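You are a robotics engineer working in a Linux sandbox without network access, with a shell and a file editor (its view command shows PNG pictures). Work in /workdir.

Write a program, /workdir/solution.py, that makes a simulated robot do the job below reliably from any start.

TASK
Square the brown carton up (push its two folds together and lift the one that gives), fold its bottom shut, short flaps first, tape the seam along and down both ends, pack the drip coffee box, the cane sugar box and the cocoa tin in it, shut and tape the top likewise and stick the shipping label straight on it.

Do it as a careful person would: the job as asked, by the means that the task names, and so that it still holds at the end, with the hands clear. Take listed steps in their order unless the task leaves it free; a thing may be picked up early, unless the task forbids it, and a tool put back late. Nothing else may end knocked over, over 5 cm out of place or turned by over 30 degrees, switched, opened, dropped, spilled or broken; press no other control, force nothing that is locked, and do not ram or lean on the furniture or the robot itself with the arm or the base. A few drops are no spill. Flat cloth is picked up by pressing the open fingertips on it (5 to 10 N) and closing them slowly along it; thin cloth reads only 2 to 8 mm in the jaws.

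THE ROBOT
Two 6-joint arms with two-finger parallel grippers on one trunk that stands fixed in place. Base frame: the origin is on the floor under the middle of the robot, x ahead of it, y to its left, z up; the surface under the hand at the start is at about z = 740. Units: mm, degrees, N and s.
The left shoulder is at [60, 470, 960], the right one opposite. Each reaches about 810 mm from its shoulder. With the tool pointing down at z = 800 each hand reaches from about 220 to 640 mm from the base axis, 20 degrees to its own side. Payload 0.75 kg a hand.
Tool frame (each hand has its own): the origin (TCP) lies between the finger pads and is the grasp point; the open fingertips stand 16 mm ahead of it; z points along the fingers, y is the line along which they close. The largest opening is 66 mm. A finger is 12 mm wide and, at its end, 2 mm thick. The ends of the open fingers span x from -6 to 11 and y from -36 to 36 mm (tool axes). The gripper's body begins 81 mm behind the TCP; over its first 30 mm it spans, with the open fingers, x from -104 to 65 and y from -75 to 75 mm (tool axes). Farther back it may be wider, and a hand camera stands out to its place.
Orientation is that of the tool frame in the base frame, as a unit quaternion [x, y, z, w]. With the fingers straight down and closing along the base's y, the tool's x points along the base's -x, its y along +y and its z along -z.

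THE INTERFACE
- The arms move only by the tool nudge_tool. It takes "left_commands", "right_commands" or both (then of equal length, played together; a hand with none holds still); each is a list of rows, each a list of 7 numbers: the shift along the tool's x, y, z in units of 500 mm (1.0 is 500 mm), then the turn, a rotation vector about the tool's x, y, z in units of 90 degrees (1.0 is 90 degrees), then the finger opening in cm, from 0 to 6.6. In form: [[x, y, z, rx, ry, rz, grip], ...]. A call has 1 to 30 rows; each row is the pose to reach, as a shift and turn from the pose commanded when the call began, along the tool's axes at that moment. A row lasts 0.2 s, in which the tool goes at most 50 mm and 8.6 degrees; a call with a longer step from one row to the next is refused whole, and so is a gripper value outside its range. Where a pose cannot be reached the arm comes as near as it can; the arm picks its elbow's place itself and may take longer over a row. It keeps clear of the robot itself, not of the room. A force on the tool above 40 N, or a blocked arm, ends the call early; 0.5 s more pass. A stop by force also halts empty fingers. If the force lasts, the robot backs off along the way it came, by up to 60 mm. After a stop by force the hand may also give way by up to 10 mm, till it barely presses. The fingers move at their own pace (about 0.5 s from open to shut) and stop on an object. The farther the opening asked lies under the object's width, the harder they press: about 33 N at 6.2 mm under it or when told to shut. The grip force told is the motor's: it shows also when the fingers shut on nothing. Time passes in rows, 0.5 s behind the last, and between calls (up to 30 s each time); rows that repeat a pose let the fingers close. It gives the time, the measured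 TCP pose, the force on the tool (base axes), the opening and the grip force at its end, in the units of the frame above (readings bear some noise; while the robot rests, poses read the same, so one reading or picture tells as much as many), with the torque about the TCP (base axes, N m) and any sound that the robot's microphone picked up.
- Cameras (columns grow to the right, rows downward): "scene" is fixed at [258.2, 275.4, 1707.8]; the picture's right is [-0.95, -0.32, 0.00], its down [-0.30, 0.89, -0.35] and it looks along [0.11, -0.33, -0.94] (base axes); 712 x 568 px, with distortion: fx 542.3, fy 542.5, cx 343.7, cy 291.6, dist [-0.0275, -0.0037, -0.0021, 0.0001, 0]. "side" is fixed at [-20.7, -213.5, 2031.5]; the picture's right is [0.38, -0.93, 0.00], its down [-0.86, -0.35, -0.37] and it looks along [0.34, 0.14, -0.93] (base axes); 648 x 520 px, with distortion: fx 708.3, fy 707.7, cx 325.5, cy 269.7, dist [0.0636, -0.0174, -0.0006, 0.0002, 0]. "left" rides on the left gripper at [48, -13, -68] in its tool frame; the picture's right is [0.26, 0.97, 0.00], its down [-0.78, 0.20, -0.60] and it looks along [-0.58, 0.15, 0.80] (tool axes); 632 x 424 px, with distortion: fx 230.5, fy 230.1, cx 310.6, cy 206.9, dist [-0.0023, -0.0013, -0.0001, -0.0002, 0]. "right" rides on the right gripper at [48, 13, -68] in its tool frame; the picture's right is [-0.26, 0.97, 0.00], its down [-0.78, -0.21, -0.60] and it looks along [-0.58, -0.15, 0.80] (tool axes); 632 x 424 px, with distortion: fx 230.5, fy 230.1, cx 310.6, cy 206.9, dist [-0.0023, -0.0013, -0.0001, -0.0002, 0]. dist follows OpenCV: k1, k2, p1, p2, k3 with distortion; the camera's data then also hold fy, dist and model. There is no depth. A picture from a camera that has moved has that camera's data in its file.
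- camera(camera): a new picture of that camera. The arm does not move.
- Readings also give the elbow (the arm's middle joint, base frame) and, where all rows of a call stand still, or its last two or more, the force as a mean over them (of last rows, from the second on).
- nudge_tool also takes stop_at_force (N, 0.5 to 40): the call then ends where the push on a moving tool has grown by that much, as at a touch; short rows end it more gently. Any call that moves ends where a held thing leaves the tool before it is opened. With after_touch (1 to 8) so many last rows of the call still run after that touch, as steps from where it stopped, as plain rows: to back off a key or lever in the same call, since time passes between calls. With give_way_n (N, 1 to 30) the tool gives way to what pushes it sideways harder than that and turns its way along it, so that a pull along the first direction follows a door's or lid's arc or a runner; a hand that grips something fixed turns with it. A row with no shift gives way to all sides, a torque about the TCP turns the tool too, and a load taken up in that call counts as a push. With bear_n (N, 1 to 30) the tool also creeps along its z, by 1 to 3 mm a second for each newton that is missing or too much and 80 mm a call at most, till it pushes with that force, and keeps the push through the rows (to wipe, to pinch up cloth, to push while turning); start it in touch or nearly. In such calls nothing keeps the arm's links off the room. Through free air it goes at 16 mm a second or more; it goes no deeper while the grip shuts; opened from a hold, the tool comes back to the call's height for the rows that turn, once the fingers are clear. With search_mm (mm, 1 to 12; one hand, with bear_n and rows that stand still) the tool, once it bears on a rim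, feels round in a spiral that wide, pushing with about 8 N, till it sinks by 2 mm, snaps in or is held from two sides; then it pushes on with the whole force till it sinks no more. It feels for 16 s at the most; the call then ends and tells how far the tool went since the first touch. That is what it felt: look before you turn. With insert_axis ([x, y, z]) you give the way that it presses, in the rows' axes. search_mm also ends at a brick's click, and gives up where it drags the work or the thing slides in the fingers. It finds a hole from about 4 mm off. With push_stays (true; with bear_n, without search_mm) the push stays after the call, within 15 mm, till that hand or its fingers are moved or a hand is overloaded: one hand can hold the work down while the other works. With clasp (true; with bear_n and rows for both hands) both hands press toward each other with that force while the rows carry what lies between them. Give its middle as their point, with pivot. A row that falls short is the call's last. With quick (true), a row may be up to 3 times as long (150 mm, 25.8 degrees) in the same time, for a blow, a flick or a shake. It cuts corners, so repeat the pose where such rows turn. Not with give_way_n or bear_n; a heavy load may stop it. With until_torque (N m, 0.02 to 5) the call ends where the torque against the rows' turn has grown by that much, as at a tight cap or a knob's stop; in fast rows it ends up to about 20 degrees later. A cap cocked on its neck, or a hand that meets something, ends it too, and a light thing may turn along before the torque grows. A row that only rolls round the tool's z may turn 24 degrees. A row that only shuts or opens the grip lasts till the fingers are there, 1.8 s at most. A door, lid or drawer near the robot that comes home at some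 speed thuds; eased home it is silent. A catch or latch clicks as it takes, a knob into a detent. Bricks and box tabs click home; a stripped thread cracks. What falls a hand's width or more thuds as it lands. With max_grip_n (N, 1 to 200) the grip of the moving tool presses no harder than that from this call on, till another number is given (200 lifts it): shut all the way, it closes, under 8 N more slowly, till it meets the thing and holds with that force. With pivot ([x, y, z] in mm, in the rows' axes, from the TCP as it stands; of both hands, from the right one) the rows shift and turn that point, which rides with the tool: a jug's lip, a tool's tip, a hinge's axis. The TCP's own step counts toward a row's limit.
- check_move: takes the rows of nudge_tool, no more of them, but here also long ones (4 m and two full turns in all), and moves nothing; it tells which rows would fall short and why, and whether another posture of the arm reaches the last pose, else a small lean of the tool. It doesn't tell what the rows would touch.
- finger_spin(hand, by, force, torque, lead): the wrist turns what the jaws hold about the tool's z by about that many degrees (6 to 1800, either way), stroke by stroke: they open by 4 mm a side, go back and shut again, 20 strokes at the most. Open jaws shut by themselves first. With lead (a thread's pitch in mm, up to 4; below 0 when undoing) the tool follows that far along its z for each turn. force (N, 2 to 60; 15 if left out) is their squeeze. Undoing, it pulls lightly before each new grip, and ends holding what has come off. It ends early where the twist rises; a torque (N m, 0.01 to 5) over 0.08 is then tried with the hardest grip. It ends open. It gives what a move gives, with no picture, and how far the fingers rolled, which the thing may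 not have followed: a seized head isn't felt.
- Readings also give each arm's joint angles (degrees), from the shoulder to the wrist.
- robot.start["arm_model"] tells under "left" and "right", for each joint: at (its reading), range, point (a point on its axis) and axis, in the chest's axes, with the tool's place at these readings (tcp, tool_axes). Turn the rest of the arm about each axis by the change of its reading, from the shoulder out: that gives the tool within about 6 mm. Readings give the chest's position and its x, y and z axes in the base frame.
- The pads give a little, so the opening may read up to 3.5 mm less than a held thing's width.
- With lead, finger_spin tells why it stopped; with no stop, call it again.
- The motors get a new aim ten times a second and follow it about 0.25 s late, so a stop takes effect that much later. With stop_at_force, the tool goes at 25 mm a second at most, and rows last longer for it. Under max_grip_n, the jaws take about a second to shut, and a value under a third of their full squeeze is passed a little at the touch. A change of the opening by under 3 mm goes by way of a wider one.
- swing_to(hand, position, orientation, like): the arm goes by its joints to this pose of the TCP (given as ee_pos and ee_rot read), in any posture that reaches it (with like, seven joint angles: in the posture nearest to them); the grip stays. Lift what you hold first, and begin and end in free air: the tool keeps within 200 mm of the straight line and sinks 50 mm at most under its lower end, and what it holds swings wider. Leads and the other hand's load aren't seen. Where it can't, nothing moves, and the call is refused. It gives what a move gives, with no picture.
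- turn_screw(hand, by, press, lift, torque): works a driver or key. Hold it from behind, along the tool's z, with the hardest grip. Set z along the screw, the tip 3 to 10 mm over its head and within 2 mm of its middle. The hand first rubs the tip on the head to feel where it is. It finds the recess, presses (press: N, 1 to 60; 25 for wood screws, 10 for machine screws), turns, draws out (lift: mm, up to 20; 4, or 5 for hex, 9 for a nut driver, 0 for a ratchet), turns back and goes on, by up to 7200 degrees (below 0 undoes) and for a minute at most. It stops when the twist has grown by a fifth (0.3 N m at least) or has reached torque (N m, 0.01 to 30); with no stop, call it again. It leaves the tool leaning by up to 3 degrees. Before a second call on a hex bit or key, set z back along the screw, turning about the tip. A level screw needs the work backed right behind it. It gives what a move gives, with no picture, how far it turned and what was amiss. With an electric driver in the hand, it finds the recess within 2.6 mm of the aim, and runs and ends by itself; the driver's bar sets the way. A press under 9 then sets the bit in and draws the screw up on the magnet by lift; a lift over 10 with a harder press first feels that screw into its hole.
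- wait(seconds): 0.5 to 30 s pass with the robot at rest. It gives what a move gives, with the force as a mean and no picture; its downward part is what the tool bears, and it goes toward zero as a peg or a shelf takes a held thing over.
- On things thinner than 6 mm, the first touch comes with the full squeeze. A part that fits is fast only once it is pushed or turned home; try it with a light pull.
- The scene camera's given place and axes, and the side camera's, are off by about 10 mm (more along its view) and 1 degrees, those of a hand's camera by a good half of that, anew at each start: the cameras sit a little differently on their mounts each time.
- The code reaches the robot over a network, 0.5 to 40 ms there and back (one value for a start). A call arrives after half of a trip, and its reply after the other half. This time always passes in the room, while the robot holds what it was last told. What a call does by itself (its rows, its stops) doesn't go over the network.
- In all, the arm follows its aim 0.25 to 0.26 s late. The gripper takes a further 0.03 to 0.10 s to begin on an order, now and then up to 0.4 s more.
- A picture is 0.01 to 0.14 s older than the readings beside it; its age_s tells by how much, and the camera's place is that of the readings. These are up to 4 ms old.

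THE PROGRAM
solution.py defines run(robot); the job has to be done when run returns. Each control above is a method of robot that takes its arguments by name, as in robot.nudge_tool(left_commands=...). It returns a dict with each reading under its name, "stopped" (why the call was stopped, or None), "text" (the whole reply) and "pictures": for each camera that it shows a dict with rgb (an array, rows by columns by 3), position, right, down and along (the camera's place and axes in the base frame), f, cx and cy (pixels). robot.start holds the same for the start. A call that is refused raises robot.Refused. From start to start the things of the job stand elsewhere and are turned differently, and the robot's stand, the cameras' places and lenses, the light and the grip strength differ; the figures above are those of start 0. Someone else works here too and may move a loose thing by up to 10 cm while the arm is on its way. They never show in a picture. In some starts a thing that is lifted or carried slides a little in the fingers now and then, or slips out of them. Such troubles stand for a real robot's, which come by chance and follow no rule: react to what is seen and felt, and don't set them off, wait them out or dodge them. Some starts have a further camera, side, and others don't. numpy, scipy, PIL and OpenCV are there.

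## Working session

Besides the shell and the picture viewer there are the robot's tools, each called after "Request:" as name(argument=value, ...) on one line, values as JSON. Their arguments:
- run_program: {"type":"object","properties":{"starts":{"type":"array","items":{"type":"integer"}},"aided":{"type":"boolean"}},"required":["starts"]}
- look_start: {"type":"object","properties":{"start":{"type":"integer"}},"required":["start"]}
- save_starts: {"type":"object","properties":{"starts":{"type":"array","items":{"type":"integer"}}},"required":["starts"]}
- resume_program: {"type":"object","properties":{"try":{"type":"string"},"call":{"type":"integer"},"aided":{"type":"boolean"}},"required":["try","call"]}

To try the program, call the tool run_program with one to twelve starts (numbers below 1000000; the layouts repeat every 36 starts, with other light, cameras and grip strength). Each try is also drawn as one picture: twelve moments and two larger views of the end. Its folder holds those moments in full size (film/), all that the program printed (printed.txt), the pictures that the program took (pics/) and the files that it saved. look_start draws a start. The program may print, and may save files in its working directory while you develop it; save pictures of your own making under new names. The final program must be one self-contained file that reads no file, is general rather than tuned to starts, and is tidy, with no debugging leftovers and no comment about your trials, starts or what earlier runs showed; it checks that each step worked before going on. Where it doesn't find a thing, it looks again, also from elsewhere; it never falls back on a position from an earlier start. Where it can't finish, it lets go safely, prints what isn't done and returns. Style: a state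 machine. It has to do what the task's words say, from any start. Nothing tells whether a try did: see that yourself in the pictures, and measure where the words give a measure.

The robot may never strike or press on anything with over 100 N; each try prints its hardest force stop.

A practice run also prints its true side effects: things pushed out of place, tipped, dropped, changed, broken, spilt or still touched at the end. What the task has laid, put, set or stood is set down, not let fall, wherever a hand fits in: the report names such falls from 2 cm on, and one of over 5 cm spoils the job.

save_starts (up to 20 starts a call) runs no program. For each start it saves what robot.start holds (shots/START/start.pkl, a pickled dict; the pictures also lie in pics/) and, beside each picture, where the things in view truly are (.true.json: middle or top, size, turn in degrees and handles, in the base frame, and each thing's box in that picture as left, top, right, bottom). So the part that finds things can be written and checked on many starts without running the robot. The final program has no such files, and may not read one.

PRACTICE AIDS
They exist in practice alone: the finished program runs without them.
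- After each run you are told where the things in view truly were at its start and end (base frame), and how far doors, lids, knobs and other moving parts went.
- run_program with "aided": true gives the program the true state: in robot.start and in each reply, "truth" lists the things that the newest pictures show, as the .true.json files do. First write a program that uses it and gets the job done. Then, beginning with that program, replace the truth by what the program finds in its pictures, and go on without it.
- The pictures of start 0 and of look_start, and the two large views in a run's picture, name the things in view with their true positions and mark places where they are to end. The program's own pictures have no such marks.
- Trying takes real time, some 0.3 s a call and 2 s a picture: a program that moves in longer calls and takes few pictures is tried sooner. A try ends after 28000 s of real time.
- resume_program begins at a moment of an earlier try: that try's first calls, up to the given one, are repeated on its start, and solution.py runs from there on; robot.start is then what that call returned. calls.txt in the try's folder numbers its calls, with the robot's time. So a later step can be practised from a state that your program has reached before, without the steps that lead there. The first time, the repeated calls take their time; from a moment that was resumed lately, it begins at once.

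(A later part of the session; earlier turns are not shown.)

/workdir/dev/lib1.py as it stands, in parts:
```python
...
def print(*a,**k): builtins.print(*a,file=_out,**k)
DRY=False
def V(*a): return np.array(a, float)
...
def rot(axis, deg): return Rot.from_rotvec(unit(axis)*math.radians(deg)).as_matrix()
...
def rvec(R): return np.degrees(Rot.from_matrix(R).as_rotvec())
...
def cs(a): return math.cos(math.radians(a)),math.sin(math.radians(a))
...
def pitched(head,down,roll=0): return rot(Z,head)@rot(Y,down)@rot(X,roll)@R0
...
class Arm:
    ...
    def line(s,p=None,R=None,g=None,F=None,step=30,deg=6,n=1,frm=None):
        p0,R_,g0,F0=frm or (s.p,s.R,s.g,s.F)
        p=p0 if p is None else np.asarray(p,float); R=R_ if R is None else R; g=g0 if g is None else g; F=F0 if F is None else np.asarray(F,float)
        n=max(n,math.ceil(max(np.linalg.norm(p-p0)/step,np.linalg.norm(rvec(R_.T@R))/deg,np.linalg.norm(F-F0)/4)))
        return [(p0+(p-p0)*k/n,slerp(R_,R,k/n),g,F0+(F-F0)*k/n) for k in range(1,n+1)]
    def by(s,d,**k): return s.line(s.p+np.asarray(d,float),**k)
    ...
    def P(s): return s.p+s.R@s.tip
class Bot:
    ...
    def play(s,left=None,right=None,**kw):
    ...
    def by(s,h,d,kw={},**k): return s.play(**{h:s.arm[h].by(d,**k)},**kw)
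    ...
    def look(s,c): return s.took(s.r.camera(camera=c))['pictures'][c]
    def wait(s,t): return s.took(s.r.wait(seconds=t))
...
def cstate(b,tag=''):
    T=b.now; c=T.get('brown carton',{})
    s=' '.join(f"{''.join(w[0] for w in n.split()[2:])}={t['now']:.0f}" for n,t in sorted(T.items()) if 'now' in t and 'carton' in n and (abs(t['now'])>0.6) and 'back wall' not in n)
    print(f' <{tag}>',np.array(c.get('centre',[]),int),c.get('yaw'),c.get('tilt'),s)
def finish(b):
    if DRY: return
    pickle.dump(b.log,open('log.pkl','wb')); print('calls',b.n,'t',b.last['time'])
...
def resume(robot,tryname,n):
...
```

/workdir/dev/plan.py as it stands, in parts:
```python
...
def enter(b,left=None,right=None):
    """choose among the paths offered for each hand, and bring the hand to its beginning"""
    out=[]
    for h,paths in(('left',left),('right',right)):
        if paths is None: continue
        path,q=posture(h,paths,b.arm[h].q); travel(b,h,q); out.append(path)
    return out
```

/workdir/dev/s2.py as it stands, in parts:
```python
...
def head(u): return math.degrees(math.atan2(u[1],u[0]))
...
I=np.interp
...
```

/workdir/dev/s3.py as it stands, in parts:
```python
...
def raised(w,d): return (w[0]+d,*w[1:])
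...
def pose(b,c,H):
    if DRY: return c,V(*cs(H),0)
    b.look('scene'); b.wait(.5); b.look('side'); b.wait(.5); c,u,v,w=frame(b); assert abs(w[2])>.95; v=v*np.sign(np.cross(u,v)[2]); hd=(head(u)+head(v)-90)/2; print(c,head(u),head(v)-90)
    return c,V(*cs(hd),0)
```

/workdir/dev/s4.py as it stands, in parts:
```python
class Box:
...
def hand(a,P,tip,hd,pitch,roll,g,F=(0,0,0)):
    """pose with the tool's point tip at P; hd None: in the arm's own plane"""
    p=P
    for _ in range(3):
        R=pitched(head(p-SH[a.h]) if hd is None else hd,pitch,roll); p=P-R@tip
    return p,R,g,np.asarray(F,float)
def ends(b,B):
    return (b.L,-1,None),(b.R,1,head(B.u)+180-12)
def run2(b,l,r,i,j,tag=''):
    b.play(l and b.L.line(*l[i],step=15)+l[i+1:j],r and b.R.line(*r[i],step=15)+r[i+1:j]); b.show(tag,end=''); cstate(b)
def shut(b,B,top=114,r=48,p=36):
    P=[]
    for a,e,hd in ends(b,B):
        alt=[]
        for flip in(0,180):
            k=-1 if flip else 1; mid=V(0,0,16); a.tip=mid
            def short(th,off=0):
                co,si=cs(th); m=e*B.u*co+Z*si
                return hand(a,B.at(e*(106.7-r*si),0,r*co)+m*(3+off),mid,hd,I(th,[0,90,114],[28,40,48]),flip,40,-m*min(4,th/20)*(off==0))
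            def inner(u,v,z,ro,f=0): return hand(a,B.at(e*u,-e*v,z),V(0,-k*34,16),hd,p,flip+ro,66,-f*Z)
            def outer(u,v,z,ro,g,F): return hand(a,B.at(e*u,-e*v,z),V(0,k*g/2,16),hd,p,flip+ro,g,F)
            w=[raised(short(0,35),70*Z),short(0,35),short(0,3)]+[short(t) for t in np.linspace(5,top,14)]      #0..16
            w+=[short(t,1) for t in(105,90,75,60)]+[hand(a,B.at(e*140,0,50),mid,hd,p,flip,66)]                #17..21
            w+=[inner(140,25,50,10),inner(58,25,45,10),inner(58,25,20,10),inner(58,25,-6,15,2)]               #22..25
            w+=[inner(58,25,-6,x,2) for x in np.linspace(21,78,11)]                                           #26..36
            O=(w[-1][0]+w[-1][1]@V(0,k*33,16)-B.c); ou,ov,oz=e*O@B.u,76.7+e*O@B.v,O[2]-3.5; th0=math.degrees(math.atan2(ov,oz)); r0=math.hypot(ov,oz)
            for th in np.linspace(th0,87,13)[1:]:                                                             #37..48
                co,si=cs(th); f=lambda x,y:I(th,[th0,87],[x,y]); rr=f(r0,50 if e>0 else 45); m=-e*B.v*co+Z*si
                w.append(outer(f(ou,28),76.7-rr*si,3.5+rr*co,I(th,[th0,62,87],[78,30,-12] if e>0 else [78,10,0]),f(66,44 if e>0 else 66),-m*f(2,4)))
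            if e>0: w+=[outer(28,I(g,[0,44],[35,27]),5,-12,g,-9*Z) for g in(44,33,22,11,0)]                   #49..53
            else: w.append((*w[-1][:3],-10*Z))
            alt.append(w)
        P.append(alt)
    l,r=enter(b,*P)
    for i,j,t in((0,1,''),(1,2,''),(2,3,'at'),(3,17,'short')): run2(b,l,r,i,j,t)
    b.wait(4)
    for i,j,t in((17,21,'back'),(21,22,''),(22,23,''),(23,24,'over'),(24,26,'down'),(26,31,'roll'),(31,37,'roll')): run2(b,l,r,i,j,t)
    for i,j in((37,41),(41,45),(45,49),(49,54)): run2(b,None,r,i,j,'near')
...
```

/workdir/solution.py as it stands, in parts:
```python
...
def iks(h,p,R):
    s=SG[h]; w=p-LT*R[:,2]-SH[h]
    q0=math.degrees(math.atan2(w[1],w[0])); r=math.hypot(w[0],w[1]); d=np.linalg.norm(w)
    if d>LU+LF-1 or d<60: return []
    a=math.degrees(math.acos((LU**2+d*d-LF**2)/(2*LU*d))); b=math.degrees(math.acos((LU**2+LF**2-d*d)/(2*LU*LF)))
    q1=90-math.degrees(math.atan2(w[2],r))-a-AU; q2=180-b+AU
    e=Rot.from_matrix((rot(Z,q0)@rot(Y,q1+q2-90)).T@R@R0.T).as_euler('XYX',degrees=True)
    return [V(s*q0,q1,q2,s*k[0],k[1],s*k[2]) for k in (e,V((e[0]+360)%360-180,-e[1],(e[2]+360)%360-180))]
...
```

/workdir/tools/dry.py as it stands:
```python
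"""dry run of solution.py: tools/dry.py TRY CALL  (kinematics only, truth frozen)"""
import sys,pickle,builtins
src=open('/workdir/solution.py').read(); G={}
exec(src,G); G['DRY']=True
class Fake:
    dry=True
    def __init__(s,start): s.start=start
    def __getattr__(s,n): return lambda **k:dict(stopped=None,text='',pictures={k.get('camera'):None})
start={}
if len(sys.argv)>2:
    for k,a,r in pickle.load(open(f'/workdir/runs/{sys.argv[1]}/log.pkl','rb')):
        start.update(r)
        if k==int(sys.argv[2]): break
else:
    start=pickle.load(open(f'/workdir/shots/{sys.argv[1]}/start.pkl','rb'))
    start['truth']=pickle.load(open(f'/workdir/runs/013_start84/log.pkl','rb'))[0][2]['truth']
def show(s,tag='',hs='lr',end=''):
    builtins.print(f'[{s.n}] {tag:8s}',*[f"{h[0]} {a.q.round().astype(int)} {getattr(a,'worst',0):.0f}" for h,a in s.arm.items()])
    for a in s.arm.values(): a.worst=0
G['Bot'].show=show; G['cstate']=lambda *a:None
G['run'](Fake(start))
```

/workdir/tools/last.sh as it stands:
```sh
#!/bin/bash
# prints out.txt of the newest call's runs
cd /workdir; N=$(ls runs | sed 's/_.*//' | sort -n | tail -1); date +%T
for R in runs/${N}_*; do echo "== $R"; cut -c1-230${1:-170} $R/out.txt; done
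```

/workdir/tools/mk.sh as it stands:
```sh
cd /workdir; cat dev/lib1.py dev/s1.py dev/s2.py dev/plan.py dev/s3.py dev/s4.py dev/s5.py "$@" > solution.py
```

```bash
cd /workdir
cat > dev/s5.py <<'E'
GRIP=V(-197,33,0); GUNW=V(-130,45,0)
def gunaxes(t,psi):
    co,si=cs(psi); gx=-t*co-Z*si; gy=-t*si+Z*co; return np.column_stack([gx,gy,np.cross(gx,gy)])
def seam_path(B,down=55):
    """roller centre, lean, outward normal"""
    t=-B.u; e=108.5; r=12; P=[]
    at=lambda s,h:B.c+t*s+Z*(h+5.2)
    for h in np.linspace(-down,0,6): P.append((at(-e-r,h),118,-t))
    for a in(22,45,68): co,si=cs(a); P.append((at(-e-r*co,r*si),118,-t*co+Z*si))
    for s in np.linspace(-e,e,19): P.append((at(s,r),I(s,[-e,-20,e-10],[118,105,42]),Z))
    for a in(22,45,68): co,si=cs(a); P.append((at(e+r*si,r*co),42,t*si+Z*co))
    for h in np.linspace(0,-down,6): P.append((at(e+r,h),42,t))
    return P
def held(p,G,gin,F=(0,0,0)): return p+G@gin[0],G@gin[1],0,np.asarray(F,float)
def gun_true(b,guess):
    g=b.now['red tape gun']; c=V(*g['centre']); h=V(*g['handles'][0])
    def res(x):
        R=Rot.from_rotvec(x).as_matrix()@guess
        return np.r_[c+R@V(-93.3,-17.2,0)-h,(math.degrees(math.acos(min(1,abs(R[2,2]))))-g['tilt'])*1.5,x*8]
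    R=Rot.from_rotvec(least_squares(res,np.zeros(3)).x).as_matrix()@guess
    return c+R@V(141.5,-50.5,0),R
def gunin(b,gin,tag=''):
    if DRY or 'red tape gun' not in b.now: return gin
    p,R=b.pose('right'); o,G=gun_true(b,R@gin[1].T); new=G.T@(p-o),G.T@R
    print('  gun',tag,'roller',o,'tcp in gun',new[0],'turn',rvec(new[1]@pitched(0,90,180).T),[ (n,t) for n,t in b.now.items() if 'tape' in n and 'gun' not in n]); return new
def hold_gun(a,gin): a.tip=-gin[1].T@gin[0]; a.load=(gin[1].T@(GUNW-gin[0]),3.5)
def gun_lift(o,G,gin):
    e=V(-108,113,-29); w=[]
    for r in np.linspace(0,60,11): A=G@rot(X,-r); w.append(held(o+G@e-A@e+Z*r/30,A,gin))
    w.append(raised(w[-1],50*Z)); p=w[-1][0]
    w.append((V(p[0]+30,p[1],950),pitched(head(G[:,0])-50,15,-40),0,np.zeros(3)))
    w.append((V(450,-400,1060),pitched(10,0,0),0,np.zeros(3)))
    return w
def pick_gun(b):
    g=b.T['red tape gun']; G=rot(Z,g['yaw']); o=V(*g['centre'])+G@V(141.5,-50.5,0); a=b.R; a.tip=V(0,0,16)
    gin=(GRIP+V(0,0,-6),pitched(0,90,180)); w=gun_lift(o,G,gin); op=lambda k,d:(k[0]+d*Z,k[1],44,k[3])
    r,=enter(b,right=[[op(w[0],130),op(w[0],40),op(w[0],0)]+w])
    for i in range(3): run2(b,None,r,i,i+1,'to gun')
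    b.play(right=a.line(g=0,n=5)); print(b.last['right_finger_gap']); run2(b,None,r,3,14,'rolled'); hold_gun(a,gin)
    for i in(14,15,16): run2(b,None,r,i,i+1,'lift')
    b.look('side'); b.wait(.5); gin=gunin(b,gin); hold_gun(a,gin); return gin
E
cat > dev/e12.py <<'E'
def run(robot):
    b=resume(robot,'024_start84',61)
    try:
        B=Box(V(374,-78,0),V(*cs(-58),0),911); b.things=[(B.c,-58,(108,78),925)]
        b.play(b.L.line(F=-4*Z))
        gin=pick_gun(b); S=seam_path(B); a=b.R
        W=[held(p,gunaxes(-B.u,psi),gin,-n*(4+3*n[2])) for p,psi,n in S]
        p,psi,n=S[0]; b.play(right=a.line(*held(p+n*50,gunaxes(-B.u,psi),gin))); b.look('side'); b.wait(.5); gin=gunin(b,gin,'before'); hold_gun(a,gin)
        W=[held(p,gunaxes(-B.u,psi),gin,-n*(4+3*n[2])) for p,psi,n in S]
        b.play(right=a.line(*W[0][:3],step=8)); b.show('at wall',end=''); cstate(b); b.play(right=a.line(*W[0],n=4)); b.wait(1.5); b.show('press',end=''); cstate(b); gunin(b,gin)
        for i,j in((1,6),(6,10),(10,16)):
            run2(b,None,W,i,j,'tape'); b.look('side'); b.look('scene'); b.look('left'); b.wait(.5); gunin(b,gin)
    finally: finish(b)
E
tools/mk.sh dev/e12.py; python3 tools/dry.py 024_start84 61 | cut -c1-200 | tail -26
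```

```text
LIMIT right [  16.8    7.4  132.7 -199.5   51.8  220.4]
[78] at wall  l [ 59  23 101   0   2   0] 0 r [  17    7  133 -199   52  220] 313
LIMIT right [  16.8    7.4  132.7 -199.5   51.8  220.4]
LIMIT right [  16.8    7.4  132.7 -199.5   51.8  220.4]
LIMIT right [  16.8    7.4  132.7 -199.5   51.8  220.4]
LIMIT right [  16.8    7.4  132.7 -199.5   51.8  220.4]
[80] press    l [ 59  23 101   0   2   0] 0 r [  17    7  133 -199   52  220] 296
LIMIT right [  16.8    5.6  132.2 -200.1   49.6  221.4]
LIMIT right [  16.8    3.8  131.6 -200.9   47.4  222.5]
LIMIT right [  16.8    2.2  130.9 -201.7   45.2  223.7]
LIMIT right [  16.8    0.6  130.2 -202.6   43.   224.9]
LIMIT right [  16.8   -0.9  129.3 -203.6   40.8  226.3]
[81] tape     l [ 59  23 101   0   2   0] 0 r [  17   -1  129 -204   41  226] 312
LIMIT right [  17.    -1.5  129.  -203.8   39.9  226.7]
LIMIT right [  17.5   -2.2  128.8 -203.5   39.   226.6]
LIMIT right [  18.2   -2.7  128.7 -202.6   38.3  226.1]
LIMIT right [  19.1   -2.9  128.9 -201.3   37.9  225.1]
[86] tape     l [ 59  23 101   0   2   0] 0 r [  19   -3  129 -201   38  225] 315
LIMIT right [  20.8   -3.5  129.1 -198.8   37.1  222.3]
LIMIT right [  22.5   -4.   129.2 -196.2   36.3  219.4]
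LIMIT right [  25.9   -4.8  129.3 -190.7   35.   213.2]
LIMIT right [  29.4   -5.4  129.3 -184.7   33.9  206.6]
LIMIT right [  32.9   -5.8  129.  -178.3   33.2  199.5]
LIMIT right [  36.5   -6.   128.5 -171.7   32.8  192.1]
LIMIT right [  40.    -6.   127.9 -165.    32.7  184.7]
[91] tape     l [ 59  23 101   0   2   0] 0 r [  40   -6  128 -165   33  185] 319
```

```bash
cd /workdir; python3 tools/dry.py 024_start84 61 | grep -v LIMIT | cut -c1-200 | head -14; cat > /tmp/a.py <<'E'
exec(open('/workdir/solution.py').read())
B=Box(V(374,-78,0),V(*cs(-58),0),911); gin=(GRIP,pitched(0,90,180))
for p,psi,n in seam_path(B)[::4]:
    w=held(p,gunaxes(-B.u,psi),gin); print(psi,w[0],w[1][:,2],*[q.round() for q in iks('right',*w[:2])])
E
python3 /tmp/a.py
```

```text
NO ROOM right -67.09308148974704 [ -2.5   6.1 116.    0.   58.  167.5]
[65] to gun   l [ 59  23 101   0   2   0] 435 r [ -2   6 116   0  58 168] 538
[66] to gun   l [ 59  23 101   0   2   0] 0 r [ -2  18 121   0  41 168] 365
[67] to gun   l [ 59  23 101   0   2   0] 0 r [ -2  24 122   0  34 168] 347
0.1
[69] rolled   l [ 59  23 101   0   2   0] 0 r [ 35  33 115 -54  77 241] 375
[70] lift     l [ 59  23 101   0   2   0] 0 r [ 35  25 115 -53  81 235] 374
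[71] lift     l [ 59  23 101   0   2   0] 0 r [ 38   8 137 -91  71 104] 376
[72] lift     l [ 59  23 101   0   2   0] 0 r [  10  -16  149 -179   43  180] 267
[78] at wall  l [ 59  23 101   0   2   0] 0 r [  17    7  133 -199   52  220] 313
[80] press    l [ 59  23 101   0   2   0] 0 r [  17    7  133 -199   52  220] 296
[81] tape     l [ 59  23 101   0   2   0] 0 r [  17   -1  129 -204   41  226] 312
[86] tape     l [ 59  23 101   0   2   0] 0 r [  19   -3  129 -201   38  225] 315
[91] tape     l [ 59  23 101   0   2   0] 0 r [  40   -6  128 -165   33  185] 319
118 [ 502.3 -283.3 1019.6] [ 0.8  0.5 -0. ] [  16.    7.  134.  160.   52. -140.] [ 16.   7. 134. -20. -52.  40.]
118 [ 502.3 -283.3 1063.6] [ 0.8  0.5 -0. ] [  16.   -0.  131.  157.   43. -135.] [ 16.  -0. 131. -23. -43.  45.]
118 [ 498.3 -277.  1085.8] [ 0.8  0.5 -0. ] [  18.   -4.  130.  157.   39. -134.] [ 18.  -4. 130. -23. -39.  46.]
112.68738229755179 [ 468.7 -229.6 1097.2] [ 0.8  0.5 -0. ] [  29.   -6.  130.  175.   34. -153.] [ 29.  -6. 130.  -5. -34.  27.]
105.60389202762084 [ 431.7 -170.3 1109.1] [ 0.8  0.5 -0. ] [  44.   -7.  128. -158.   33.  177.] [ 44.  -7. 128.  22. -33.  -3.]
81.54852320675106 [ 363.2  -60.7 1127.9] [ 0.8  0.5 -0. ] [  66.    0.  116. -123.   42.  123.] [ 66.   0. 116.  57. -42. -57.]
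55.91139240506329 [ 291.6   53.8 1109.8] [ 0.8  0.5 -0. ] [  82.   17.   96. -109.   53.   85.] [ 82.  17.  96.  71. -53. -95.]
42 [ 248.2  123.3 1083.7] [ 0.8  0.5 -0. ] [  88.   31.   79. -103.   58.   66.] [  88.   31.   79.   77.  -58. -114.]
42 [ 244.3  129.6 1061.5] [ 0.8  0.5 -0. ] [  88.   34.   79. -104.   59.   68.] [  88.   34.   79.   76.  -59. -112.]
42 [ 244.3  129.6 1017.5] [ 0.8  0.5 -0. ] [  88.   38.   81. -108.   61.   75.] [  88.   38.   81.   72.  -61. -105.]
```

```bash
cd /workdir; python3 - <<'E'
s=open('dev/s5.py').read()
i=s.index('def gun_lift'); j=s.index('def pick_gun')
s=s[:i]+'''def gun_lift(o,G,gin):
    w=[held(o,G,gin)]; G=rot(Z,90); o=V(500,-470,769)-G@GRIP; e=V(-108,113,-29)
    for r in np.linspace(0,60,11): A=G@rot(X,-r); w.append(held(o+G@e-A@e+Z*(2+r/30),A,gin))
    w.append(raised(w[-1],V(20,0,60)))
    w.append((V(500,-470,1060),pitched(0,0,0),0,np.zeros(3)))
    return w
'''+s[j:]
s=s.replace("run2(b,None,r,3,14,'rolled')","run2(b,None,r,4,5,'slid'); run2(b,None,r,5,15,'rolled')").replace("for i in(14,15,16): run2","for i in(15,16): run2")
open('dev/s5.py','w').write(s)
E
tools/mk.sh dev/e12.py; python3 tools/dry.py 024_start84 61 | cut -c1-200 | head -24
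```

```text
[65] to gun   l [ 59  23 101   0   2   0] 435 r [ -2   6 116   0  58 168] 538
[66] to gun   l [ 59  23 101   0   2   0] 0 r [ -2  18 121   0  41 168] 365
[67] to gun   l [ 59  23 101   0   2   0] 0 r [ -2  24 122   0  34 168] 347
0.1
[69] slid     l [ 59  23 101   0   2   0] 0 r [ 0 35 98  0 47 90] 440
[70] rolled   l [ 59  23 101   0   2   0] 0 r [  0  20 151   0 -51  90] 428
[71] lift     l [ 59  23 101   0   2   0] 0 r [  0   6 147   0 -33  90] 228
[72] lift     l [ 59  23 101   0   2   0] 0 r [  0  -7 140   0 -43   0] 260
[78] at wall  l [ 59  23 101   0   2   0] 0 r [ 17   7 133 -19 -52  40] 313
[80] press    l [ 59  23 101   0   2   0] 0 r [ 17   7 133 -19 -52  40] 296
[81] tape     l [ 59  23 101   0   2   0] 0 r [ 17  -1 129 -24 -41  46] 312
[86] tape     l [ 59  23 101   0   2   0] 0 r [ 19  -3 129 -21 -38  45] 315
[91] tape     l [ 59  23 101   0   2   0] 0 r [ 40  -6 128  15 -33   5] 319
```

Request:
resume_program(try="024_start84", call=61, aided=true)

```text
start 84: the program ran to its end; ended at 139 s after 34 calls; force stops 6, the hardest at 58 N; side effects: mo carton front bottom is still touched; picture: runs/025_start84/film.png
truly, at the start (base frame, mm): drip coffee box middle [317.0, 152.0, 761.0], turned -160.0 degrees; brown carton inside top [388.0, -47.0, 818.0], turned -90.0 degrees; cane sugar box middle [403.0, 263.0, 755.0], turned -139.0 degrees; cocoa tin middle [599.0, 94.0, 760.0], turned 92.0 degrees; shipping label middle [531.0, 258.0, 815.0], turned -90.0 degrees; brown carton back bottom flap middle [344.0, -197.0, 751.0], turned to 0.0 degrees (shut 90.0, open 0.0); brown carton front bottom flap middle [344.0, -47.0, 742.0], turned to 0.0 degrees (shut 90.0, open 0.0); brown carton left bottom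 flap middle [348.0, -17.0, 748.0], turned to 0.0 degrees (shut 90.0, open 0.0); brown carton back wall middle [433.0, -197.0, 751.0], turned to 178.0 degrees (shut 90.0, open 0.0); brown carton left wall middle [433.0, -17.0, 748.0], turned to 2.0 degrees (shut 90.0, open 0.0); brown carton back top flap middle [522.0, -197.0, 751.0], turned to 0.0 degrees (shut 90.0, open 0.0); brown carton front top flap middle [522.0, -47.0, 742.0], turned to 0.0 degrees (shut 90.0, open 0.0); brown carton left top flap middle [518.0, -17.0, 748.0], turned to 0.0 degrees (shut 90.0, open 0.0); label feeder middle [564.0, 258.0, 777.0], turned -90.0 degrees; red tape gun middle [457.0, -458.0, 769.0], turned 10.0 degrees
truly, at the end (base frame, mm): brown carton middle [608.0, -315.0, 984.0], turned 170.0 degrees; drip coffee box middle [317.0, 152.0, 761.0], turned -160.0 degrees; brown carton inside top [598.0, -401.0, 1003.0], turned 170.0 degrees; cane sugar box middle [403.0, 263.0, 755.0], turned -139.0 degrees; cocoa tin middle [599.0, 94.0, 760.0], turned 92.0 degrees; shipping label middle [531.0, 258.0, 815.0], turned -90.0 degrees; brown carton front bottom flap middle [627.0, -340.0, 1067.0], turned to -8.5 degrees (shut 90.0, open 0.0); brown carton right bottom flap middle [530.0, -391.0, 1025.0], turned to 88.4 degrees (shut 90.0, open 0.0); brown carton left bottom flap middle [662.0, -413.0, 992.0], turned to 82.2 degrees (shut 90.0, open 0.0); brown carton back bottom flap middle [586.0, -462.0, 1023.0], turned to 36.5 degrees (shut 90.0, open 0.0); brown carton right wall middle [485.0, -367.0, 992.0], turned to 87.4 degrees (shut 90.0, open 0.0); brown carton left wall middle [687.0, -403.0, 934.0], turned to 87.4 degrees (shut 90.0, open 0.0); brown carton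 back wall middle [564.0, -455.0, 941.0], turned to 92.6 degrees (shut 90.0, open 0.0); brown carton front top flap middle [590.0, -284.0, 903.0], turned to -0.8 degrees (shut 90.0, open 0.0); brown carton right top flap middle [468.0, -338.0, 914.0], turned to 0.1 degrees (shut 90.0, open 0.0); brown carton left top flap middle [670.0, -374.0, 856.0], turned to 0.9 degrees (shut 90.0, open 0.0)
truly, parts that move: brown carton back bottom flap turns from 90 (shut) to 0 (open) degrees: 0 at the start, -0.6 to 90.3 on the way, 36.5 at the end; brown carton front bottom flap turns from 90 (shut) to 0 (open) degrees: 0 at the start, -20.6 to 63.6 on the way, -8.5 at the end; brown carton left bottom flap turns from 90 (shut) to 0 (open) degrees: 0 at the start, 0 to 127.9 on the way, 82.2 at the end; brown carton back wall turns from 90 (shut) to 0 (open) degrees: 178 at the start, 87.6 to 178 on the way, 92.6 at the end; brown carton left wall turns from 90 (shut) to 0 (open) degrees: 2 at the start, 2 to 92.4 on the way, 87.4 at the end; brown carton back top flap turns from 90 (shut) to 0 (open) degrees: 0 at the start, -1.6 to 6.1 on the way, 1.2 at the end; brown carton front top flap turns from 90 (shut) to 0 (open) degrees: 0 at the start, -4.4 to 10.7 on the way, -0.8 at the end; brown carton left top flap turns from 90 (shut) to 0 (open) degrees: 0 at the start, 0 to 0.9 on the way, 0.9 at the end
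```

```bash
cd /workdir; tools/last.sh | grep -v LIMIT | sed 's/ l \[[^r]*r \[/ r [/' | cut -c1-260; d=$(ls -d runs/* | tail -1); ls $d/pics | grep png | tr '\n' ' '
```

```text
18:14:01
== runs/025_start84
[65] to gun r [ 427.1 -475.5  910.2] e[21.8  9.4 33.2] F[-3  0  1] <> [ 551 -443  907] 152.0 94 bbf=40 fbf=-1 ftf=-1 lbf=84 lw=88 rbf=88 rw=88
STOP 66 stopped in row 5 (right hand): the force on the tool passed its limit at 50 N (the readings are from after the
[66] to gun r [ 453.  -477.4  909. ] e[-0.6  0.1 -0.1] F[0 0 4] <> [ 568 -440  908] 174.0 92 bbf=40 fbf=2 ftf=-1 lbf=83 lw=88 rbf=88 rw=88
STOP 67 stopped in row 4 (right hand): the force on the tool passed its limit at 58 N (the readings are from after the
[67] to gun r [ 461.8 -479.7  910.1] e[0.  0.4 0.2] F[-2  1  4] <> [ 570 -442  906] -177.0 91 bbf=40 fbf=2 ftf=-1 lbf=83 lw=88 rbf=88 rw=88
2.4
STOP 69 stopped in row 6 (right hand): the force on the tool passed its limit at 45 N (the readings are from after the
[69] slid r [ 495.7 -478.4  909.3] e[-0.3 -0.1 -0.1] F[5 1 2] <> [ 600 -432  909] 175.0 94 bbf=40 ftf=-1 lbf=83 lw=87 rbf=88 rw=87
STOP 70 stopped in row 5 (right hand): the force on the tool passed its limit at 44 N (the readings are from after the
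[70] rolled r [ 514.  -479.5  908.1] e[-0.4 -0.1  0.3] F[5 0 2] <> [ 603 -408  914] -178.0 97 bbf=40 fbf=-3 ftf=-1 lbf=83 lw=87 rbf=88 rw=87
[71] lift r [ 545.2 -290.8  978.8] e[ 73.8 -17.8  62.5] F[4 3 3] <> [ 554 -385  923] 173.0 119 bbf=40 fbf=-20 ftf=-1 lbf=83 lw=87 rbf=88 rw=87
[72] lift r [ 516.7 -441.1  885.9] e[22.7 -4.1 22.9] F[-3  2 -3] <> [ 581 -484  961] 166.0 127 bbf=36 fbf=-21 ftf=-1 lbf=82 ltf=1 lw=87 rbf=88 rw=87
[78] at wall r [ 522.5 -361.2  884.2] e[  84.6 -181.    23. ] F[-3 -2  0] <> [ 584 -419  949] 169.0 119 bbf=36 fbf=-9 ftf=-1 lbf=82 ltf=1 lw=87 rbf=88 rw=87
[80] press r [ 521.2 -345.   882.3] e[  83.4 -164.8   21.1] F[-4  0 -1] <> [ 584 -403  946] 171.0 120 bbf=36 fbf=-9 ftf=-1 lbf=82 ltf=1 lw=87 rbf=88 rw=87
[81] tape r [ 547.4 -335.4  936.4] e[ 109.5 -155.2   20.2] F[-3 -1 -2] <> [ 608 -395  998] 171.0 120 bbf=36 fbf=-8 ftf=-1 lbf=82 ltf=1 lw=87 rbf=88 rw=87
  gun  roller [ 773.1 -649.3  769.9] tcp in gun [-129.   246.3  339.2] turn [-93.2  -0.4 117.8] []
[86] tape r [ 536.2 -343.9  926.5] e[ 104.7 -173.9   -1.7] F[ 4  0 -1] <> [ 598 -400  987] 169.0 116 bbf=36 btf=1 fbf=-8 ftf=-1 ltf=1 lw=87 rbf=88 rw=87
[91] tape r [ 543.3 -272.6  919.6] e[ 150.1 -163.9   -8.6] F[-5 -3 -2] <> [ 608 -315  985] 170.0 107 bbf=36 fbf=-8 ftf=-1 lbf=82 ltf=1 lw=87 rbf=88 rw=87
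calls 95 t 138.8
097_side.png 100_side.png 107_side.png 108_scene.png 109_left.png 112_side.png 113_scene.png 114_left.png 117_side.png 118_scene.png 119_left.png 
```

```bash
cd /workdir; python3 - <<'E'
s=open('dev/s4.py').read()
s=s.replace("r=48,p=36","r=48,p=31").replace("inner(58,","inner(70,").replace("f(ou,28)","f(ou,45)").replace("outer(28,","outer(45,")
s=s.replace("def outer(u,v,z,ro,g,F): return hand(a,B.at(e*u,-e*v,z),V(0,k*g/2,16),hd,p,flip+ro,g,F)","def outer(u,v,z,ro,g,F): return hand(a,B.at(e*u,-e*v,z),V(0,k*g/2,16),hd,I(z,[10,40],[42,p]),flip+ro,g,F)")
s=s.replace("25,-6,15,2","25,-3,15,2").replace("25,-6,x,2","25,-3,x,2")
open('dev/s4.py','w').write(s)
E
cat > dev/e12.py <<'E'
def run(robot):
    b=resume(robot,'021_start84',34)
    try:
        c2=V(384,-65,866.5); H=-58
        c,u=pose(b,c2,H); b.things=[(c,head(u),(108,78),993)]
        shut(b,Box(c,u,913)); c,u=pose(b,c2,H)
        assert DRY or min(b.T[f'brown carton {s} bottom flap']['now'] for s in('front','back'))>80
        B=Box(c,u,912); b.things=[(B.c,head(u),(108,78),925)]
        gin=pick_gun(b); S=seam_path(B); a=b.R
        p,psi,n=S[0]; b.play(right=a.line(*held(p+n*50,gunaxes(-B.u,psi),gin))); b.look('side'); b.wait(.5); gin=gunin(b,gin,'before'); hold_gun(a,gin)
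        W=[held(p,gunaxes(-B.u,psi),gin,-n*(4+3*n[2])) for p,psi,n in S]
        b.play(right=a.line(*W[0][:3],step=8)); b.show('at wall',end=''); cstate(b); b.play(right=a.line(*W[0],n=4)); b.wait(1.5); b.show('press',end=''); cstate(b); gunin(b,gin)
        for i,j in((1,6),(6,10),(10,16)):
            run2(b,None,W,i,j,'tape'); b.look('side'); b.look('scene'); b.look('left'); b.wait(.5); gunin(b,gin)
    finally: finish(b)
E
tools/mk.sh dev/e12.py; python3 tools/dry.py 021_start84 34 | grep -c -E "LIMIT|NO |NOT"
```

```text
0
```

Request:
resume_program(try="021_start84", call=34, aided=true)

```text
start 84: the program crashed; ended at 101 s after 31 calls; force stops 0; side effects: mo carton left bottom is still touched; mo carton back bottom is still touched; picture: runs/026_start84/film.png
truly, at the start (base frame, mm): drip coffee box middle [317.0, 152.0, 761.0], turned -160.0 degrees; brown carton inside top [388.0, -47.0, 818.0], turned -90.0 degrees; cane sugar box middle [403.0, 263.0, 755.0], turned -139.0 degrees; cocoa tin middle [599.0, 94.0, 760.0], turned 92.0 degrees; shipping label middle [531.0, 258.0, 815.0], turned -90.0 degrees; brown carton back bottom flap middle [344.0, -197.0, 751.0], turned to 0.0 degrees (shut 90.0, open 0.0); brown carton front bottom flap middle [344.0, -47.0, 742.0], turned to 0.0 degrees (shut 90.0, open 0.0); brown carton left bottom flap middle [348.0, -17.0, 748.0], turned to 0.0 degrees (shut 90.0, open 0.0); brown carton back wall middle [433.0, -197.0, 751.0], turned to 178.0 degrees (shut 90.0, open 0.0); brown carton left wall middle [433.0, -17.0, 748.0], turned to 2.0 degrees (shut 90.0, open 0.0); brown carton back top flap middle [522.0, -197.0, 751.0], turned to 0.0 degrees (shut 90.0, open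 0.0); brown carton front top flap middle [522.0, -47.0, 742.0], turned to 0.0 degrees (shut 90.0, open 0.0); brown carton left top flap middle [518.0, -17.0, 748.0], turned to 0.0 degrees (shut 90.0, open 0.0); label feeder middle [564.0, 258.0, 777.0], turned -90.0 degrees; red tape gun middle [457.0, -458.0, 769.0], turned 10.0 degrees
truly, at the end (base frame, mm): brown carton middle [296.0, -134.0, 866.0], turned -50.0 degrees; drip coffee box middle [317.0, 152.0, 761.0], turned -160.0 degrees; brown carton inside top [355.0, -85.0, 911.0], turned -50.0 degrees; cane sugar box middle [403.0, 263.0, 755.0], turned -139.0 degrees; cocoa tin middle [599.0, 94.0, 760.0], turned 92.0 degrees; shipping label middle [531.0, 258.0, 815.0], turned -90.0 degrees; brown carton left bottom flap middle [308.0, -31.0, 892.0], turned to 123.2 degrees (shut 90.0, open 0.0); brown carton left wall middle [289.0, -5.0, 866.0], turned to 87.6 degrees (shut 90.0, open 0.0); brown carton back wall middle [418.0, -41.0, 866.0], turned to 92.4 degrees (shut 90.0, open 0.0); brown carton back bottom flap middle [410.0, -47.0, 954.0], turned to 14.6 degrees (shut 90.0, open 0.0); brown carton right bottom flap middle [402.0, -139.0, 915.0], turned to 87.5 degrees (shut 90.0, open 0.0); brown carton front bottom flap middle [319.0, -115.0, 940.0], turned to 52.2 degrees (shut 90.0, open 0.0); brown carton left top flap middle [289.0, -5.0, 781.0], turned to 0.0 degrees (shut 90.0, open 0.0); brown carton right wall middle [425.0, -170.0, 866.0], turned to 87.6 degrees (shut 90.0, open 0.0); brown carton back top flap middle [417.0, -41.0, 778.0], turned to 1.4 degrees (shut 90.0, open 0.0); brown carton front top flap middle [299.0, -132.0, 778.0], turned to 6.4 degrees (shut 90.0, open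 0.0)
truly, parts that move: brown carton back bottom flap turns from 90 (shut) to 0 (open) degrees: 0 at the start, 0 to 30.7 on the way, 14.6 at the end; brown carton front bottom flap turns from 90 (shut) to 0 (open) degrees: 0 at the start, 0 to 90.3 on the way, 52.2 at the end; brown carton left bottom flap turns from 90 (shut) to 0 (open) degrees: 0 at the start, 0 to 127.8 on the way, 123.2 at the end; brown carton back wall turns from 90 (shut) to 0 (open) degrees: 178 at the start, 91.9 to 178 on the way, 92.4 at the end; brown carton left wall turns from 90 (shut) to 0 (open) degrees: 2 at the start, 2 to 88.1 on the way, 87.6 at the end; brown carton back top flap turns from 90 (shut) to 0 (open) degrees: 0 at the start, -0.5 to 1.4 on the way, 1.4 at the end; brown carton front top flap turns from 90 (shut) to 0 (open) degrees: 0 at the start, -1.7 to 16.5 on the way, 6.4 at the end; brown carton left top flap turns from 90 (shut) to 0 (open) degrees: 0 at the start, 0 to 0 on the way, 0 at the end
Traceback (most recent call last):
  File "solution.py", line 482, in run
    assert DRY or min(b.T[f'brown carton {s} bottom flap']['now'] for s in('front','back'))>80
           ^^^^^^^^^^^^^^^^^^^^^^^^^^^^^^^^^^^^^^^^^^^^^^^^^^^^^^^^^^^^^^^^^^^^^^^^^^^^^^^^^^^
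AssertionError
```

```bash
cd /workdir; tools/last.sh | grep -v LIMIT | tail -n +11 | cut -c1-260; d=$(ls -d runs/* | tail -1); ls $d/pics | grep png | tr '\n' ' '
```

```text
[50] over l [395.8  25.6 962.9] e[-0.7  0.4 -0.2] F[-2  4  0] r [ 364.3 -146.5  965.1] e[-0.1 -0.2  2. ] F[ 4  1 -2] <> [ 319 -105  866] -58.0 90 btf=1 lbf=82 lw=87 rbf=59 rw=87
[51] down l [396.3  21.1 928.2] e[-0.6 -2.5 10.7] F[ 0  1 10] r [ 364.4 -143.6  920.3] e[-0.1  1.1  2.8] F[2 0 6] <> [ 319 -106  866] -58.0 90 ftf=-1 lbf=106 lw=88 rbf=98 rw=88
[52] roll l [397.9  11.1 942.4] e[ 3.  -1.1 12.3] F[1 3 4] r [ 366.8 -135.4  931.7] e[-3.1 -0.5  1.5] F[-5 -5  4] <> [ 322 -100  866] -59.0 90 bbf=15 fbf=10 ftf=-2 lbf=99 lw=87 rbf=97 rw=87
[53] roll l [399.7   8.8 947.2] e[16.2 11.4  8.6] F[3 5 2] r [ 379.1 -125.9  935.8] e[-5.7 -1.5 -2.7] F[-8 -6  3] <> [326 -99 866] -59.0 90 bbf=31 fbf=35 ftf=-1 lbf=98 lw=87 rbf=95 rw=87
[54] near l [397.4   6.8 947.5] e[14.   9.5  9. ] F[1 4 1] r [ 403.  -112.1  934.9] e[-1.5  1.4  1.6] F[-6 -4  5] <> [ 325 -102  866] -58.0 90 bbf=31 btf=1 fbf=48 lbf=97 lw=87 rbf=92 rw=87
[55] near l [394.7   4.4 948.4] e[11.2  7.   9.8] F[1 4 3] r [ 409.  -107.7  932.5] e[0.7 0.7 3.5] F[ 0 -1  2] <> [ 323 -107  866] -56.0 90 bbf=29 fbf=67 lbf=96 lw=88 rbf=88 rw=88
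[56] near l [394.4   4.  948.8] e[10.9  6.6 10.2] F[1 3 1] r [ 400.9 -106.4  928.9] e[-1.1  1.5  6.4] F[2 1 6] <> [ 322 -108  866] -56.0 90 bbf=28 fbf=81 ftf=4 lbf=95 lw=87 rbf=89 rw=87
[57] near l [391.2   1.5 948.9] e[ 7.7  4.2 10.4] F[0 2 1] r [ 374.  -122.4  918.8] e[-1.7 -0.3  0.8] F[3 2 7] <> [ 317 -111  866] -56.0 90 bbf=27 fbf=90 ftf=7 lbf=94 lw=87 rbf=90 rw=87
[58] far l [361.7 -20.7 935.4] e[0.5 0.2 0.7] F[0 3 3] r [ 372.5 -123.   917.4] e[-3.1 -1.  -0.6] F[2 0 5] <> [ 297 -141  863] -49.0 89 bbf=14 fbf=90 ftf=16 lbf=102 lw=87 rbf=90 rw=87
[59] far l [356.7 -27.8 928.6] e[ 0.2  0.8 -2.1] F[-1  5  3] r [ 372.1 -123.   917.5] e[-3.5 -1.  -0.5] F[1 0 6] <> [ 298 -141  864] -49.0 89 bbf=15 fbf=90 lbf=92 lw=87 rbf=90 rw=87
[60] far l [357.9 -20.8 900.9] e[ -0.4   6.7 -17.9] F[ 1 -2  8] r [ 372.1 -122.6  918. ] e[-3.5 -0.6 -0. ] F[2 0 8] <> [ 300 -139  864] -49.0 89 bbf=14 btf=1 fbf=90 lbf=123 lw=87 rbf=90 rw=87
[61] hold l [359.1 -19.3 899.3] e[  0.8   8.2 -19.6] F[ 1 -1  7] r [ 392.2 -148.3  991.5] e[ 1.1 -0.6  3.5] F[-1  1 -3] <> [ 296 -134  866] -50.0 90 bbf=15 btf=1 fbf=52 ftf=6 lbf=123 lw=88 rbf=88 rw=88
[357.1 -87.8 866. ] -50.19442890773481 -52.399430995134004
calls 65 t 101.3
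047_scene.png 049_side.png 080_scene.png 082_side.png 
```

```bash
cd /workdir; python3 - <<'E'
s=open('dev/s4.py').read()
i=s.index('def shut(')
s=s[:i]+'''def shut(b,B,top=114,r=48,p=31):
    P=[]
    for a,e,hd in ends(b,B):
        alt=[]
        for flip in(0,180):
            k=-1 if flip else 1; mid=V(0,0,16); a.tip=mid; out=-e*B.v
            def short(th,off=0):
                co,si=cs(th); m=e*B.u*co+Z*si
                return hand(a,B.at(e*(106.7-r*si),0,r*co)+m*(3+off),mid,hd,I(th,[0,90,114],[28,40,48]),flip,40,-m*min(4,th/20)*(off==0))
            def fork(u,bi,zi,th,rr,pitch,fi,fo):
                """inner tip at (bi,zi), outer tip on the long flap"""
                co,si=cs(th); bo,zo=76.7-rr*si+2*co,3.5+rr*co+2*si; db,dn=bo-bi,(zo-zi)/cs(pitch)[0]
                return hand(a,B.at(e*u,-e*(bi+bo)/2,(zi+zo)/2),mid,hd,pitch,flip+math.degrees(math.atan2(dn,db)),np.clip(math.hypot(db,dn)-3,0,66),-fi*Z-fo*(out*co+Z*si))
            def inner(u,z,ro,fi=0,fo=0): return hand(a,B.at(e*u,-e*25,z),V(0,-k*34,16),hd,p,flip+ro,66,-fi*Z-fo*out)
            def keys(K): return [fork(*(V(*x)+(V(*y)-V(*x))*t)) for x,y in zip(K,K[1:]) for t in(1/3,2/3,1)]
            w=[raised(short(0,35),70*Z),short(0,35),short(0,3)]+[short(t) for t in np.linspace(5,top,14)]      #0..16
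            w+=[short(t,1) for t in(105,90,75,60)]+[hand(a,B.at(e*140,0,50),mid,hd,p,flip,66)]                #17..21
            w+=[inner(140,50,10),inner(70,45,10),inner(70,20,10),inner(70,-3,15,2)]                           #22..25
            w+=[inner(70,-3,x,I(x,[30,78],[2,3.5]),I(x,[30,50,78],[0,2.2,2.8])) for x in np.linspace(21,78,11)]   #26..36
            k0=(53,25,-3,38,64,p,2,3.3)
            if e>0: w+=keys([k0,(56,25,-3,50,60,p,2,3.6),(56,20,-2,60,56,p,1,4),(54,-5,4,70,52,p,0,4.5),(52,-18,10,80,48,p,0,5),(50,-20,18,90,46,p+4,0,7),(48,30,9,90,44,42,0,10)])  #37..54
            else: w+=keys([k0,(53,22,12,40,62,p,0,3.3),(50,0,30,44,58,p+3,0,3.5),(48,-25,32,55,52,p+6,0,4),(46,-33,22,70,47,40,0,4.5),(45,-35,6,90,43,42,0,7),(45,-35,5.5,90,43,42,0,11)])
            alt.append(w)
        P.append(alt)
    l,r=enter(b,*P)
    for i,j,t in((0,1,''),(1,2,''),(2,3,'at'),(3,17,'short')): run2(b,l,r,i,j,t)
    b.wait(4)
    for i,j,t in((17,21,'back'),(21,22,''),(22,23,''),(23,24,'over'),(24,26,'down'),(26,31,'roll'),(31,37,'roll')): run2(b,l,r,i,j,t)
    for i in range(37,55,3): run2(b,None,r,i,i+3,'near')
    for i in range(37,55,3): run2(b,l,None,i,i+3,'far')
    b.play(right=b.R.by(70*Z+30*B.u,F=(0,0,0))); b.show('hold',end=''); cstate(b)
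'''
open('dev/s4.py','w').write(s)
E
tools/mk.sh dev/e12.py; python3 tools/dry.py 021_start84 34 | grep -c -E "LIMIT|NO |NOT"
```

```text
0
```

Request:
resume_program(try="021_start84", call=34, aided=true)

```text
start 84: the program crashed; ended at 105 s after 35 calls; force stops 0; side effects: mo carton back is still touched; mo carton left bottom is still touched; mo carton back bottom is still touched; mo carton front bottom is still touched; picture: runs/027_start84/film.png
truly, at the start (base frame, mm): drip coffee box middle [317.0, 152.0, 761.0], turned -160.0 degrees; brown carton inside top [388.0, -47.0, 818.0], turned -90.0 degrees; cane sugar box middle [403.0, 263.0, 755.0], turned -139.0 degrees; cocoa tin middle [599.0, 94.0, 760.0], turned 92.0 degrees; shipping label middle [531.0, 258.0, 815.0], turned -90.0 degrees; brown carton back bottom flap middle [344.0, -197.0, 751.0], turned to 0.0 degrees (shut 90.0, open 0.0); brown carton front bottom flap middle [344.0, -47.0, 742.0], turned to 0.0 degrees (shut 90.0, open 0.0); brown carton left bottom flap middle [348.0, -17.0, 748.0], turned to 0.0 degrees (shut 90.0, open 0.0); brown carton back wall middle [433.0, -197.0, 751.0], turned to 178.0 degrees (shut 90.0, open 0.0); brown carton left wall middle [433.0, -17.0, 748.0], turned to 2.0 degrees (shut 90.0, open 0.0); brown carton back top flap middle [522.0, -197.0, 751.0], turned to 0.0 degrees (shut 90.0, open 0.0); brown carton front top flap middle [522.0, -47.0, 742.0], turned to 0.0 degrees (shut 90.0, open 0.0); brown carton left top flap middle [518.0, -17.0, 748.0], turned to 0.0 degrees (shut 90.0, open 0.0); label feeder middle [564.0, 258.0, 777.0], turned -90.0 degrees; red tape gun middle [457.0, -458.0, 769.0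], turned 10.0 degrees
truly, at the end (base frame, mm): brown carton middle [295.0, -128.0, 865.0], turned -51.0 degrees; drip coffee box middle [317.0, 152.0, 761.0], turned -160.0 degrees; brown carton inside top [355.0, -80.0, 910.0], turned -51.0 degrees; cane sugar box middle [403.0, 263.0, 755.0], turned -139.0 degrees; cocoa tin middle [599.0, 94.0, 760.0], turned 92.0 degrees; shipping label middle [531.0, 258.0, 815.0], turned -90.0 degrees; brown carton left bottom flap middle [313.0, -30.0, 911.0], turned to 93.0 degrees (shut 90.0, open 0.0); brown carton back bottom flap middle [408.0, -46.0, 953.0], turned to 20.4 degrees (shut 90.0, open 0.0); brown carton back wall middle [419.0, -37.0, 866.0], turned to 92.6 degrees (shut 90.0, open 0.0); brown carton left wall middle [291.0, 1.0, 866.0], turned to 87.4 degrees (shut 90.0, open 0.0); brown carton front bottom flap middle [324.0, -105.0, 925.0], turned to 76.9 degrees (shut 90.0, open 0.0); brown carton right bottom flap middle [401.0, -135.0, 914.0], turned to 88.3 degrees (shut 90.0, open 0.0); brown carton right wall middle [424.0, -166.0, 866.0], turned to 87.4 degrees (shut 90.0, open 0.0); brown carton left top flap middle [291.0, 2.0, 781.0], turned to 0.0 degrees (shut 90.0, open 0.0); brown carton back top flap middle [422.0, -35.0, 778.0], turned to -4.2 degrees (shut 90.0, open 0.0); brown carton front top flap middle [301.0, -123.0, 777.0], turned to 10.6 degrees (shut 90.0, open 0.0)
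truly, parts that move: brown carton back bottom flap turns from 90 (shut) to 0 (open) degrees: 0 at the start, 0 to 39.5 on the way, 20.4 at the end; brown carton front bottom flap turns from 90 (shut) to 0 (open) degrees: 0 at the start, 0 to 90.3 on the way, 76.9 at the end; brown carton left bottom flap turns from 90 (shut) to 0 (open) degrees: 0 at the start, 0 to 128.2 on the way, 93 at the end; brown carton back wall turns from 90 (shut) to 0 (open) degrees: 178 at the start, 91.9 to 178 on the way, 92.6 at the end; brown carton left wall turns from 90 (shut) to 0 (open) degrees: 2 at the start, 2 to 88.1 on the way, 87.4 at the end; brown carton back top flap turns from 90 (shut) to 0 (open) degrees: 0 at the start, -4.2 to 4.2 on the way, -4.2 at the end; brown carton front top flap turns from 90 (shut) to 0 (open) degrees: 0 at the start, -2.9 to 10.6 on the way, 10.6 at the end; brown carton left top flap turns from 90 (shut) to 0 (open) degrees: 0 at the start, 0 to 0 on the way, 0 at the end
Traceback (most recent call last):
  File "solution.py", line 483, in run
    assert DRY or min(b.T[f'brown carton {s} bottom flap']['now'] for s in('front','back'))>80
           ^^^^^^^^^^^^^^^^^^^^^^^^^^^^^^^^^^^^^^^^^^^^^^^^^^^^^^^^^^^^^^^^^^^^^^^^^^^^^^^^^^^
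AssertionError
```

```bash
cd /workdir; tools/last.sh | grep -v LIMIT | tail -n +12 | sed -E 's/([lr]) \[[^]]*\] e/\1 e/g' | cut -c1-260; d=$(ls -d runs/* | tail -1); ls $d/pics | grep png | tr '\n' ' '
```

```text
[50] down l e[-1.1 -2.   8.6] F[ 0  2 11] r e[-1.1  2.7  4.5] F[ 1 -1  7] <> [315 -98 866] -60.0 90 btf=1 lbf=106 lw=88 rbf=84 rw=88
[51] roll l e[ 4.8  1.  11.6] F[2 3 4] r e[-1.3 -1.5  2.1] F[-8 -5  4] <> [323 -93 866] -59.0 90 bbf=17 btf=4 fbf=12 lbf=99 lw=88 rbf=87 rw=88
[52] roll l e[5.  3.8 7.8] F[0 6 3] r e[0.5 0.1 1.4] F[-6 -3  4] <> [319 -95 866] -59.0 90 bbf=40 btf=1 fbf=40 lbf=98 lw=87 rbf=88 rw=87
[53] near l e[-0.9 -0.6  8.5] F[0 4 3] r e[-1.4  5.2  5. ] F[-5  1  6] <> [ 314 -102  866] -58.0 90 bbf=38 btf=-1 fbf=47 lbf=97 lw=88 rbf=88 rw=88
[54] near l e[-3.2 -2.6  9. ] F[0 3 2] r e[0.1 5.1 3.7] F[-4  1  7] <> [ 311 -104  866] -58.0 90 bbf=37 btf=-2 fbf=58 lbf=96 lw=88 rbf=88 rw=88
[55] near l e[-3.7 -3.2  9.5] F[2 3 3] r e[0.9 2.2 2.5] F[-3  0  6] <> [ 310 -105  866] -58.0 90 bbf=37 btf=-2 fbf=66 lbf=95 lw=88 rbf=88 rw=88
[56] near l e[-3.8 -3.3  9.7] F[2 3 2] r e[-1.1  0.3 -2.6] F[-6 -2  6] <> [ 310 -105  866] -58.0 90 bbf=36 fbf=77 ftf=8 lbf=95 lw=88 rbf=88 rw=88
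[57] near l e[-3.1 -3.5 11. ] F[1 5 5] r e[ 4.8 -9.1 -7.5] F[ 1 -4  0] <> [ 309 -111  866] -55.0 90 bbf=31 fbf=90 ftf=7 lbf=93 lw=88 rbf=90 rw=88
[58] near l e[-4.9 -4.6 11. ] F[0 1 2] r e[-0.5 -2.7 -6.1] F[5 2 6] <> [ 307 -112  866] -55.0 90 bbf=31 fbf=90 ftf=9 lbf=93 lw=88 rbf=90 rw=88
[59] far l e[-3.2 -3.1  5.3] F[2 0 1] r e[-1.2 -2.7 -6. ] F[3 0 7] <> [ 306 -112  866] -55.0 90 bbf=33 fbf=90 ftf=9 lbf=90 lw=88 rbf=90 rw=88
[60] far l e[-0.9 -1.9  6.1] F[2 0 2] r e[-1.5 -2.8 -6. ] F[3 1 7] <> [ 306 -113  866] -55.0 90 bbf=33 fbf=90 ftf=9 lbf=90 lw=88 rbf=90 rw=88
[61] far l e[8.2 0.5 8. ] F[2 4 7] r e[-2.1 -3.1 -5.9] F[3 0 7] <> [ 305 -113  865] -55.0 90 bbf=33 fbf=90 ftf=10 lbf=90 lw=88 rbf=90 rw=88
[62] far l e[12.4  1.8 13.8] F[ 1  8 11] r e[-2.6 -3.5 -6.3] F[ 2 -1  7] <> [ 304 -114  865] -55.0 90 bbf=36 fbf=90 ftf=10 lbf=90 lw=88 rbf=90 rw=88
[63] far l e[7.7 2.3 6. ] F[-3  8 15] r e[-2.7 -3.3 -6.3] F[3 1 6] <> [ 295 -127  865] -51.0 90 bbf=20 btf=-4 fbf=90 lbf=93 lw=87 rbf=90 rw=87
[64] far l e[7.5 2.4 5.7] F[-3  8 20] r e[-2.7 -3.5 -6.5] F[ 2 -2  7] <> [ 295 -127  865] -51.0 90 bbf=21 btf=-4 fbf=90 lbf=93 lw=87 rbf=90 rw=87
[65] hold l e[7.2 2.  5.9] F[-2  7 21] r e[ 0.2 -0.6  1.2] F[ 0  0 -3] <> [ 295 -128  865] -51.0 90 bbf=20 btf=-4 fbf=77 ftf=11 lbf=93 lw=87 rbf=88 rw=87
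[357.2 -82.6 866. ] -51.38282252637121 -53.47658887809042
calls 69 t 105.0
047_scene.png 049_side.png 086_scene.png 088_side.png 
```

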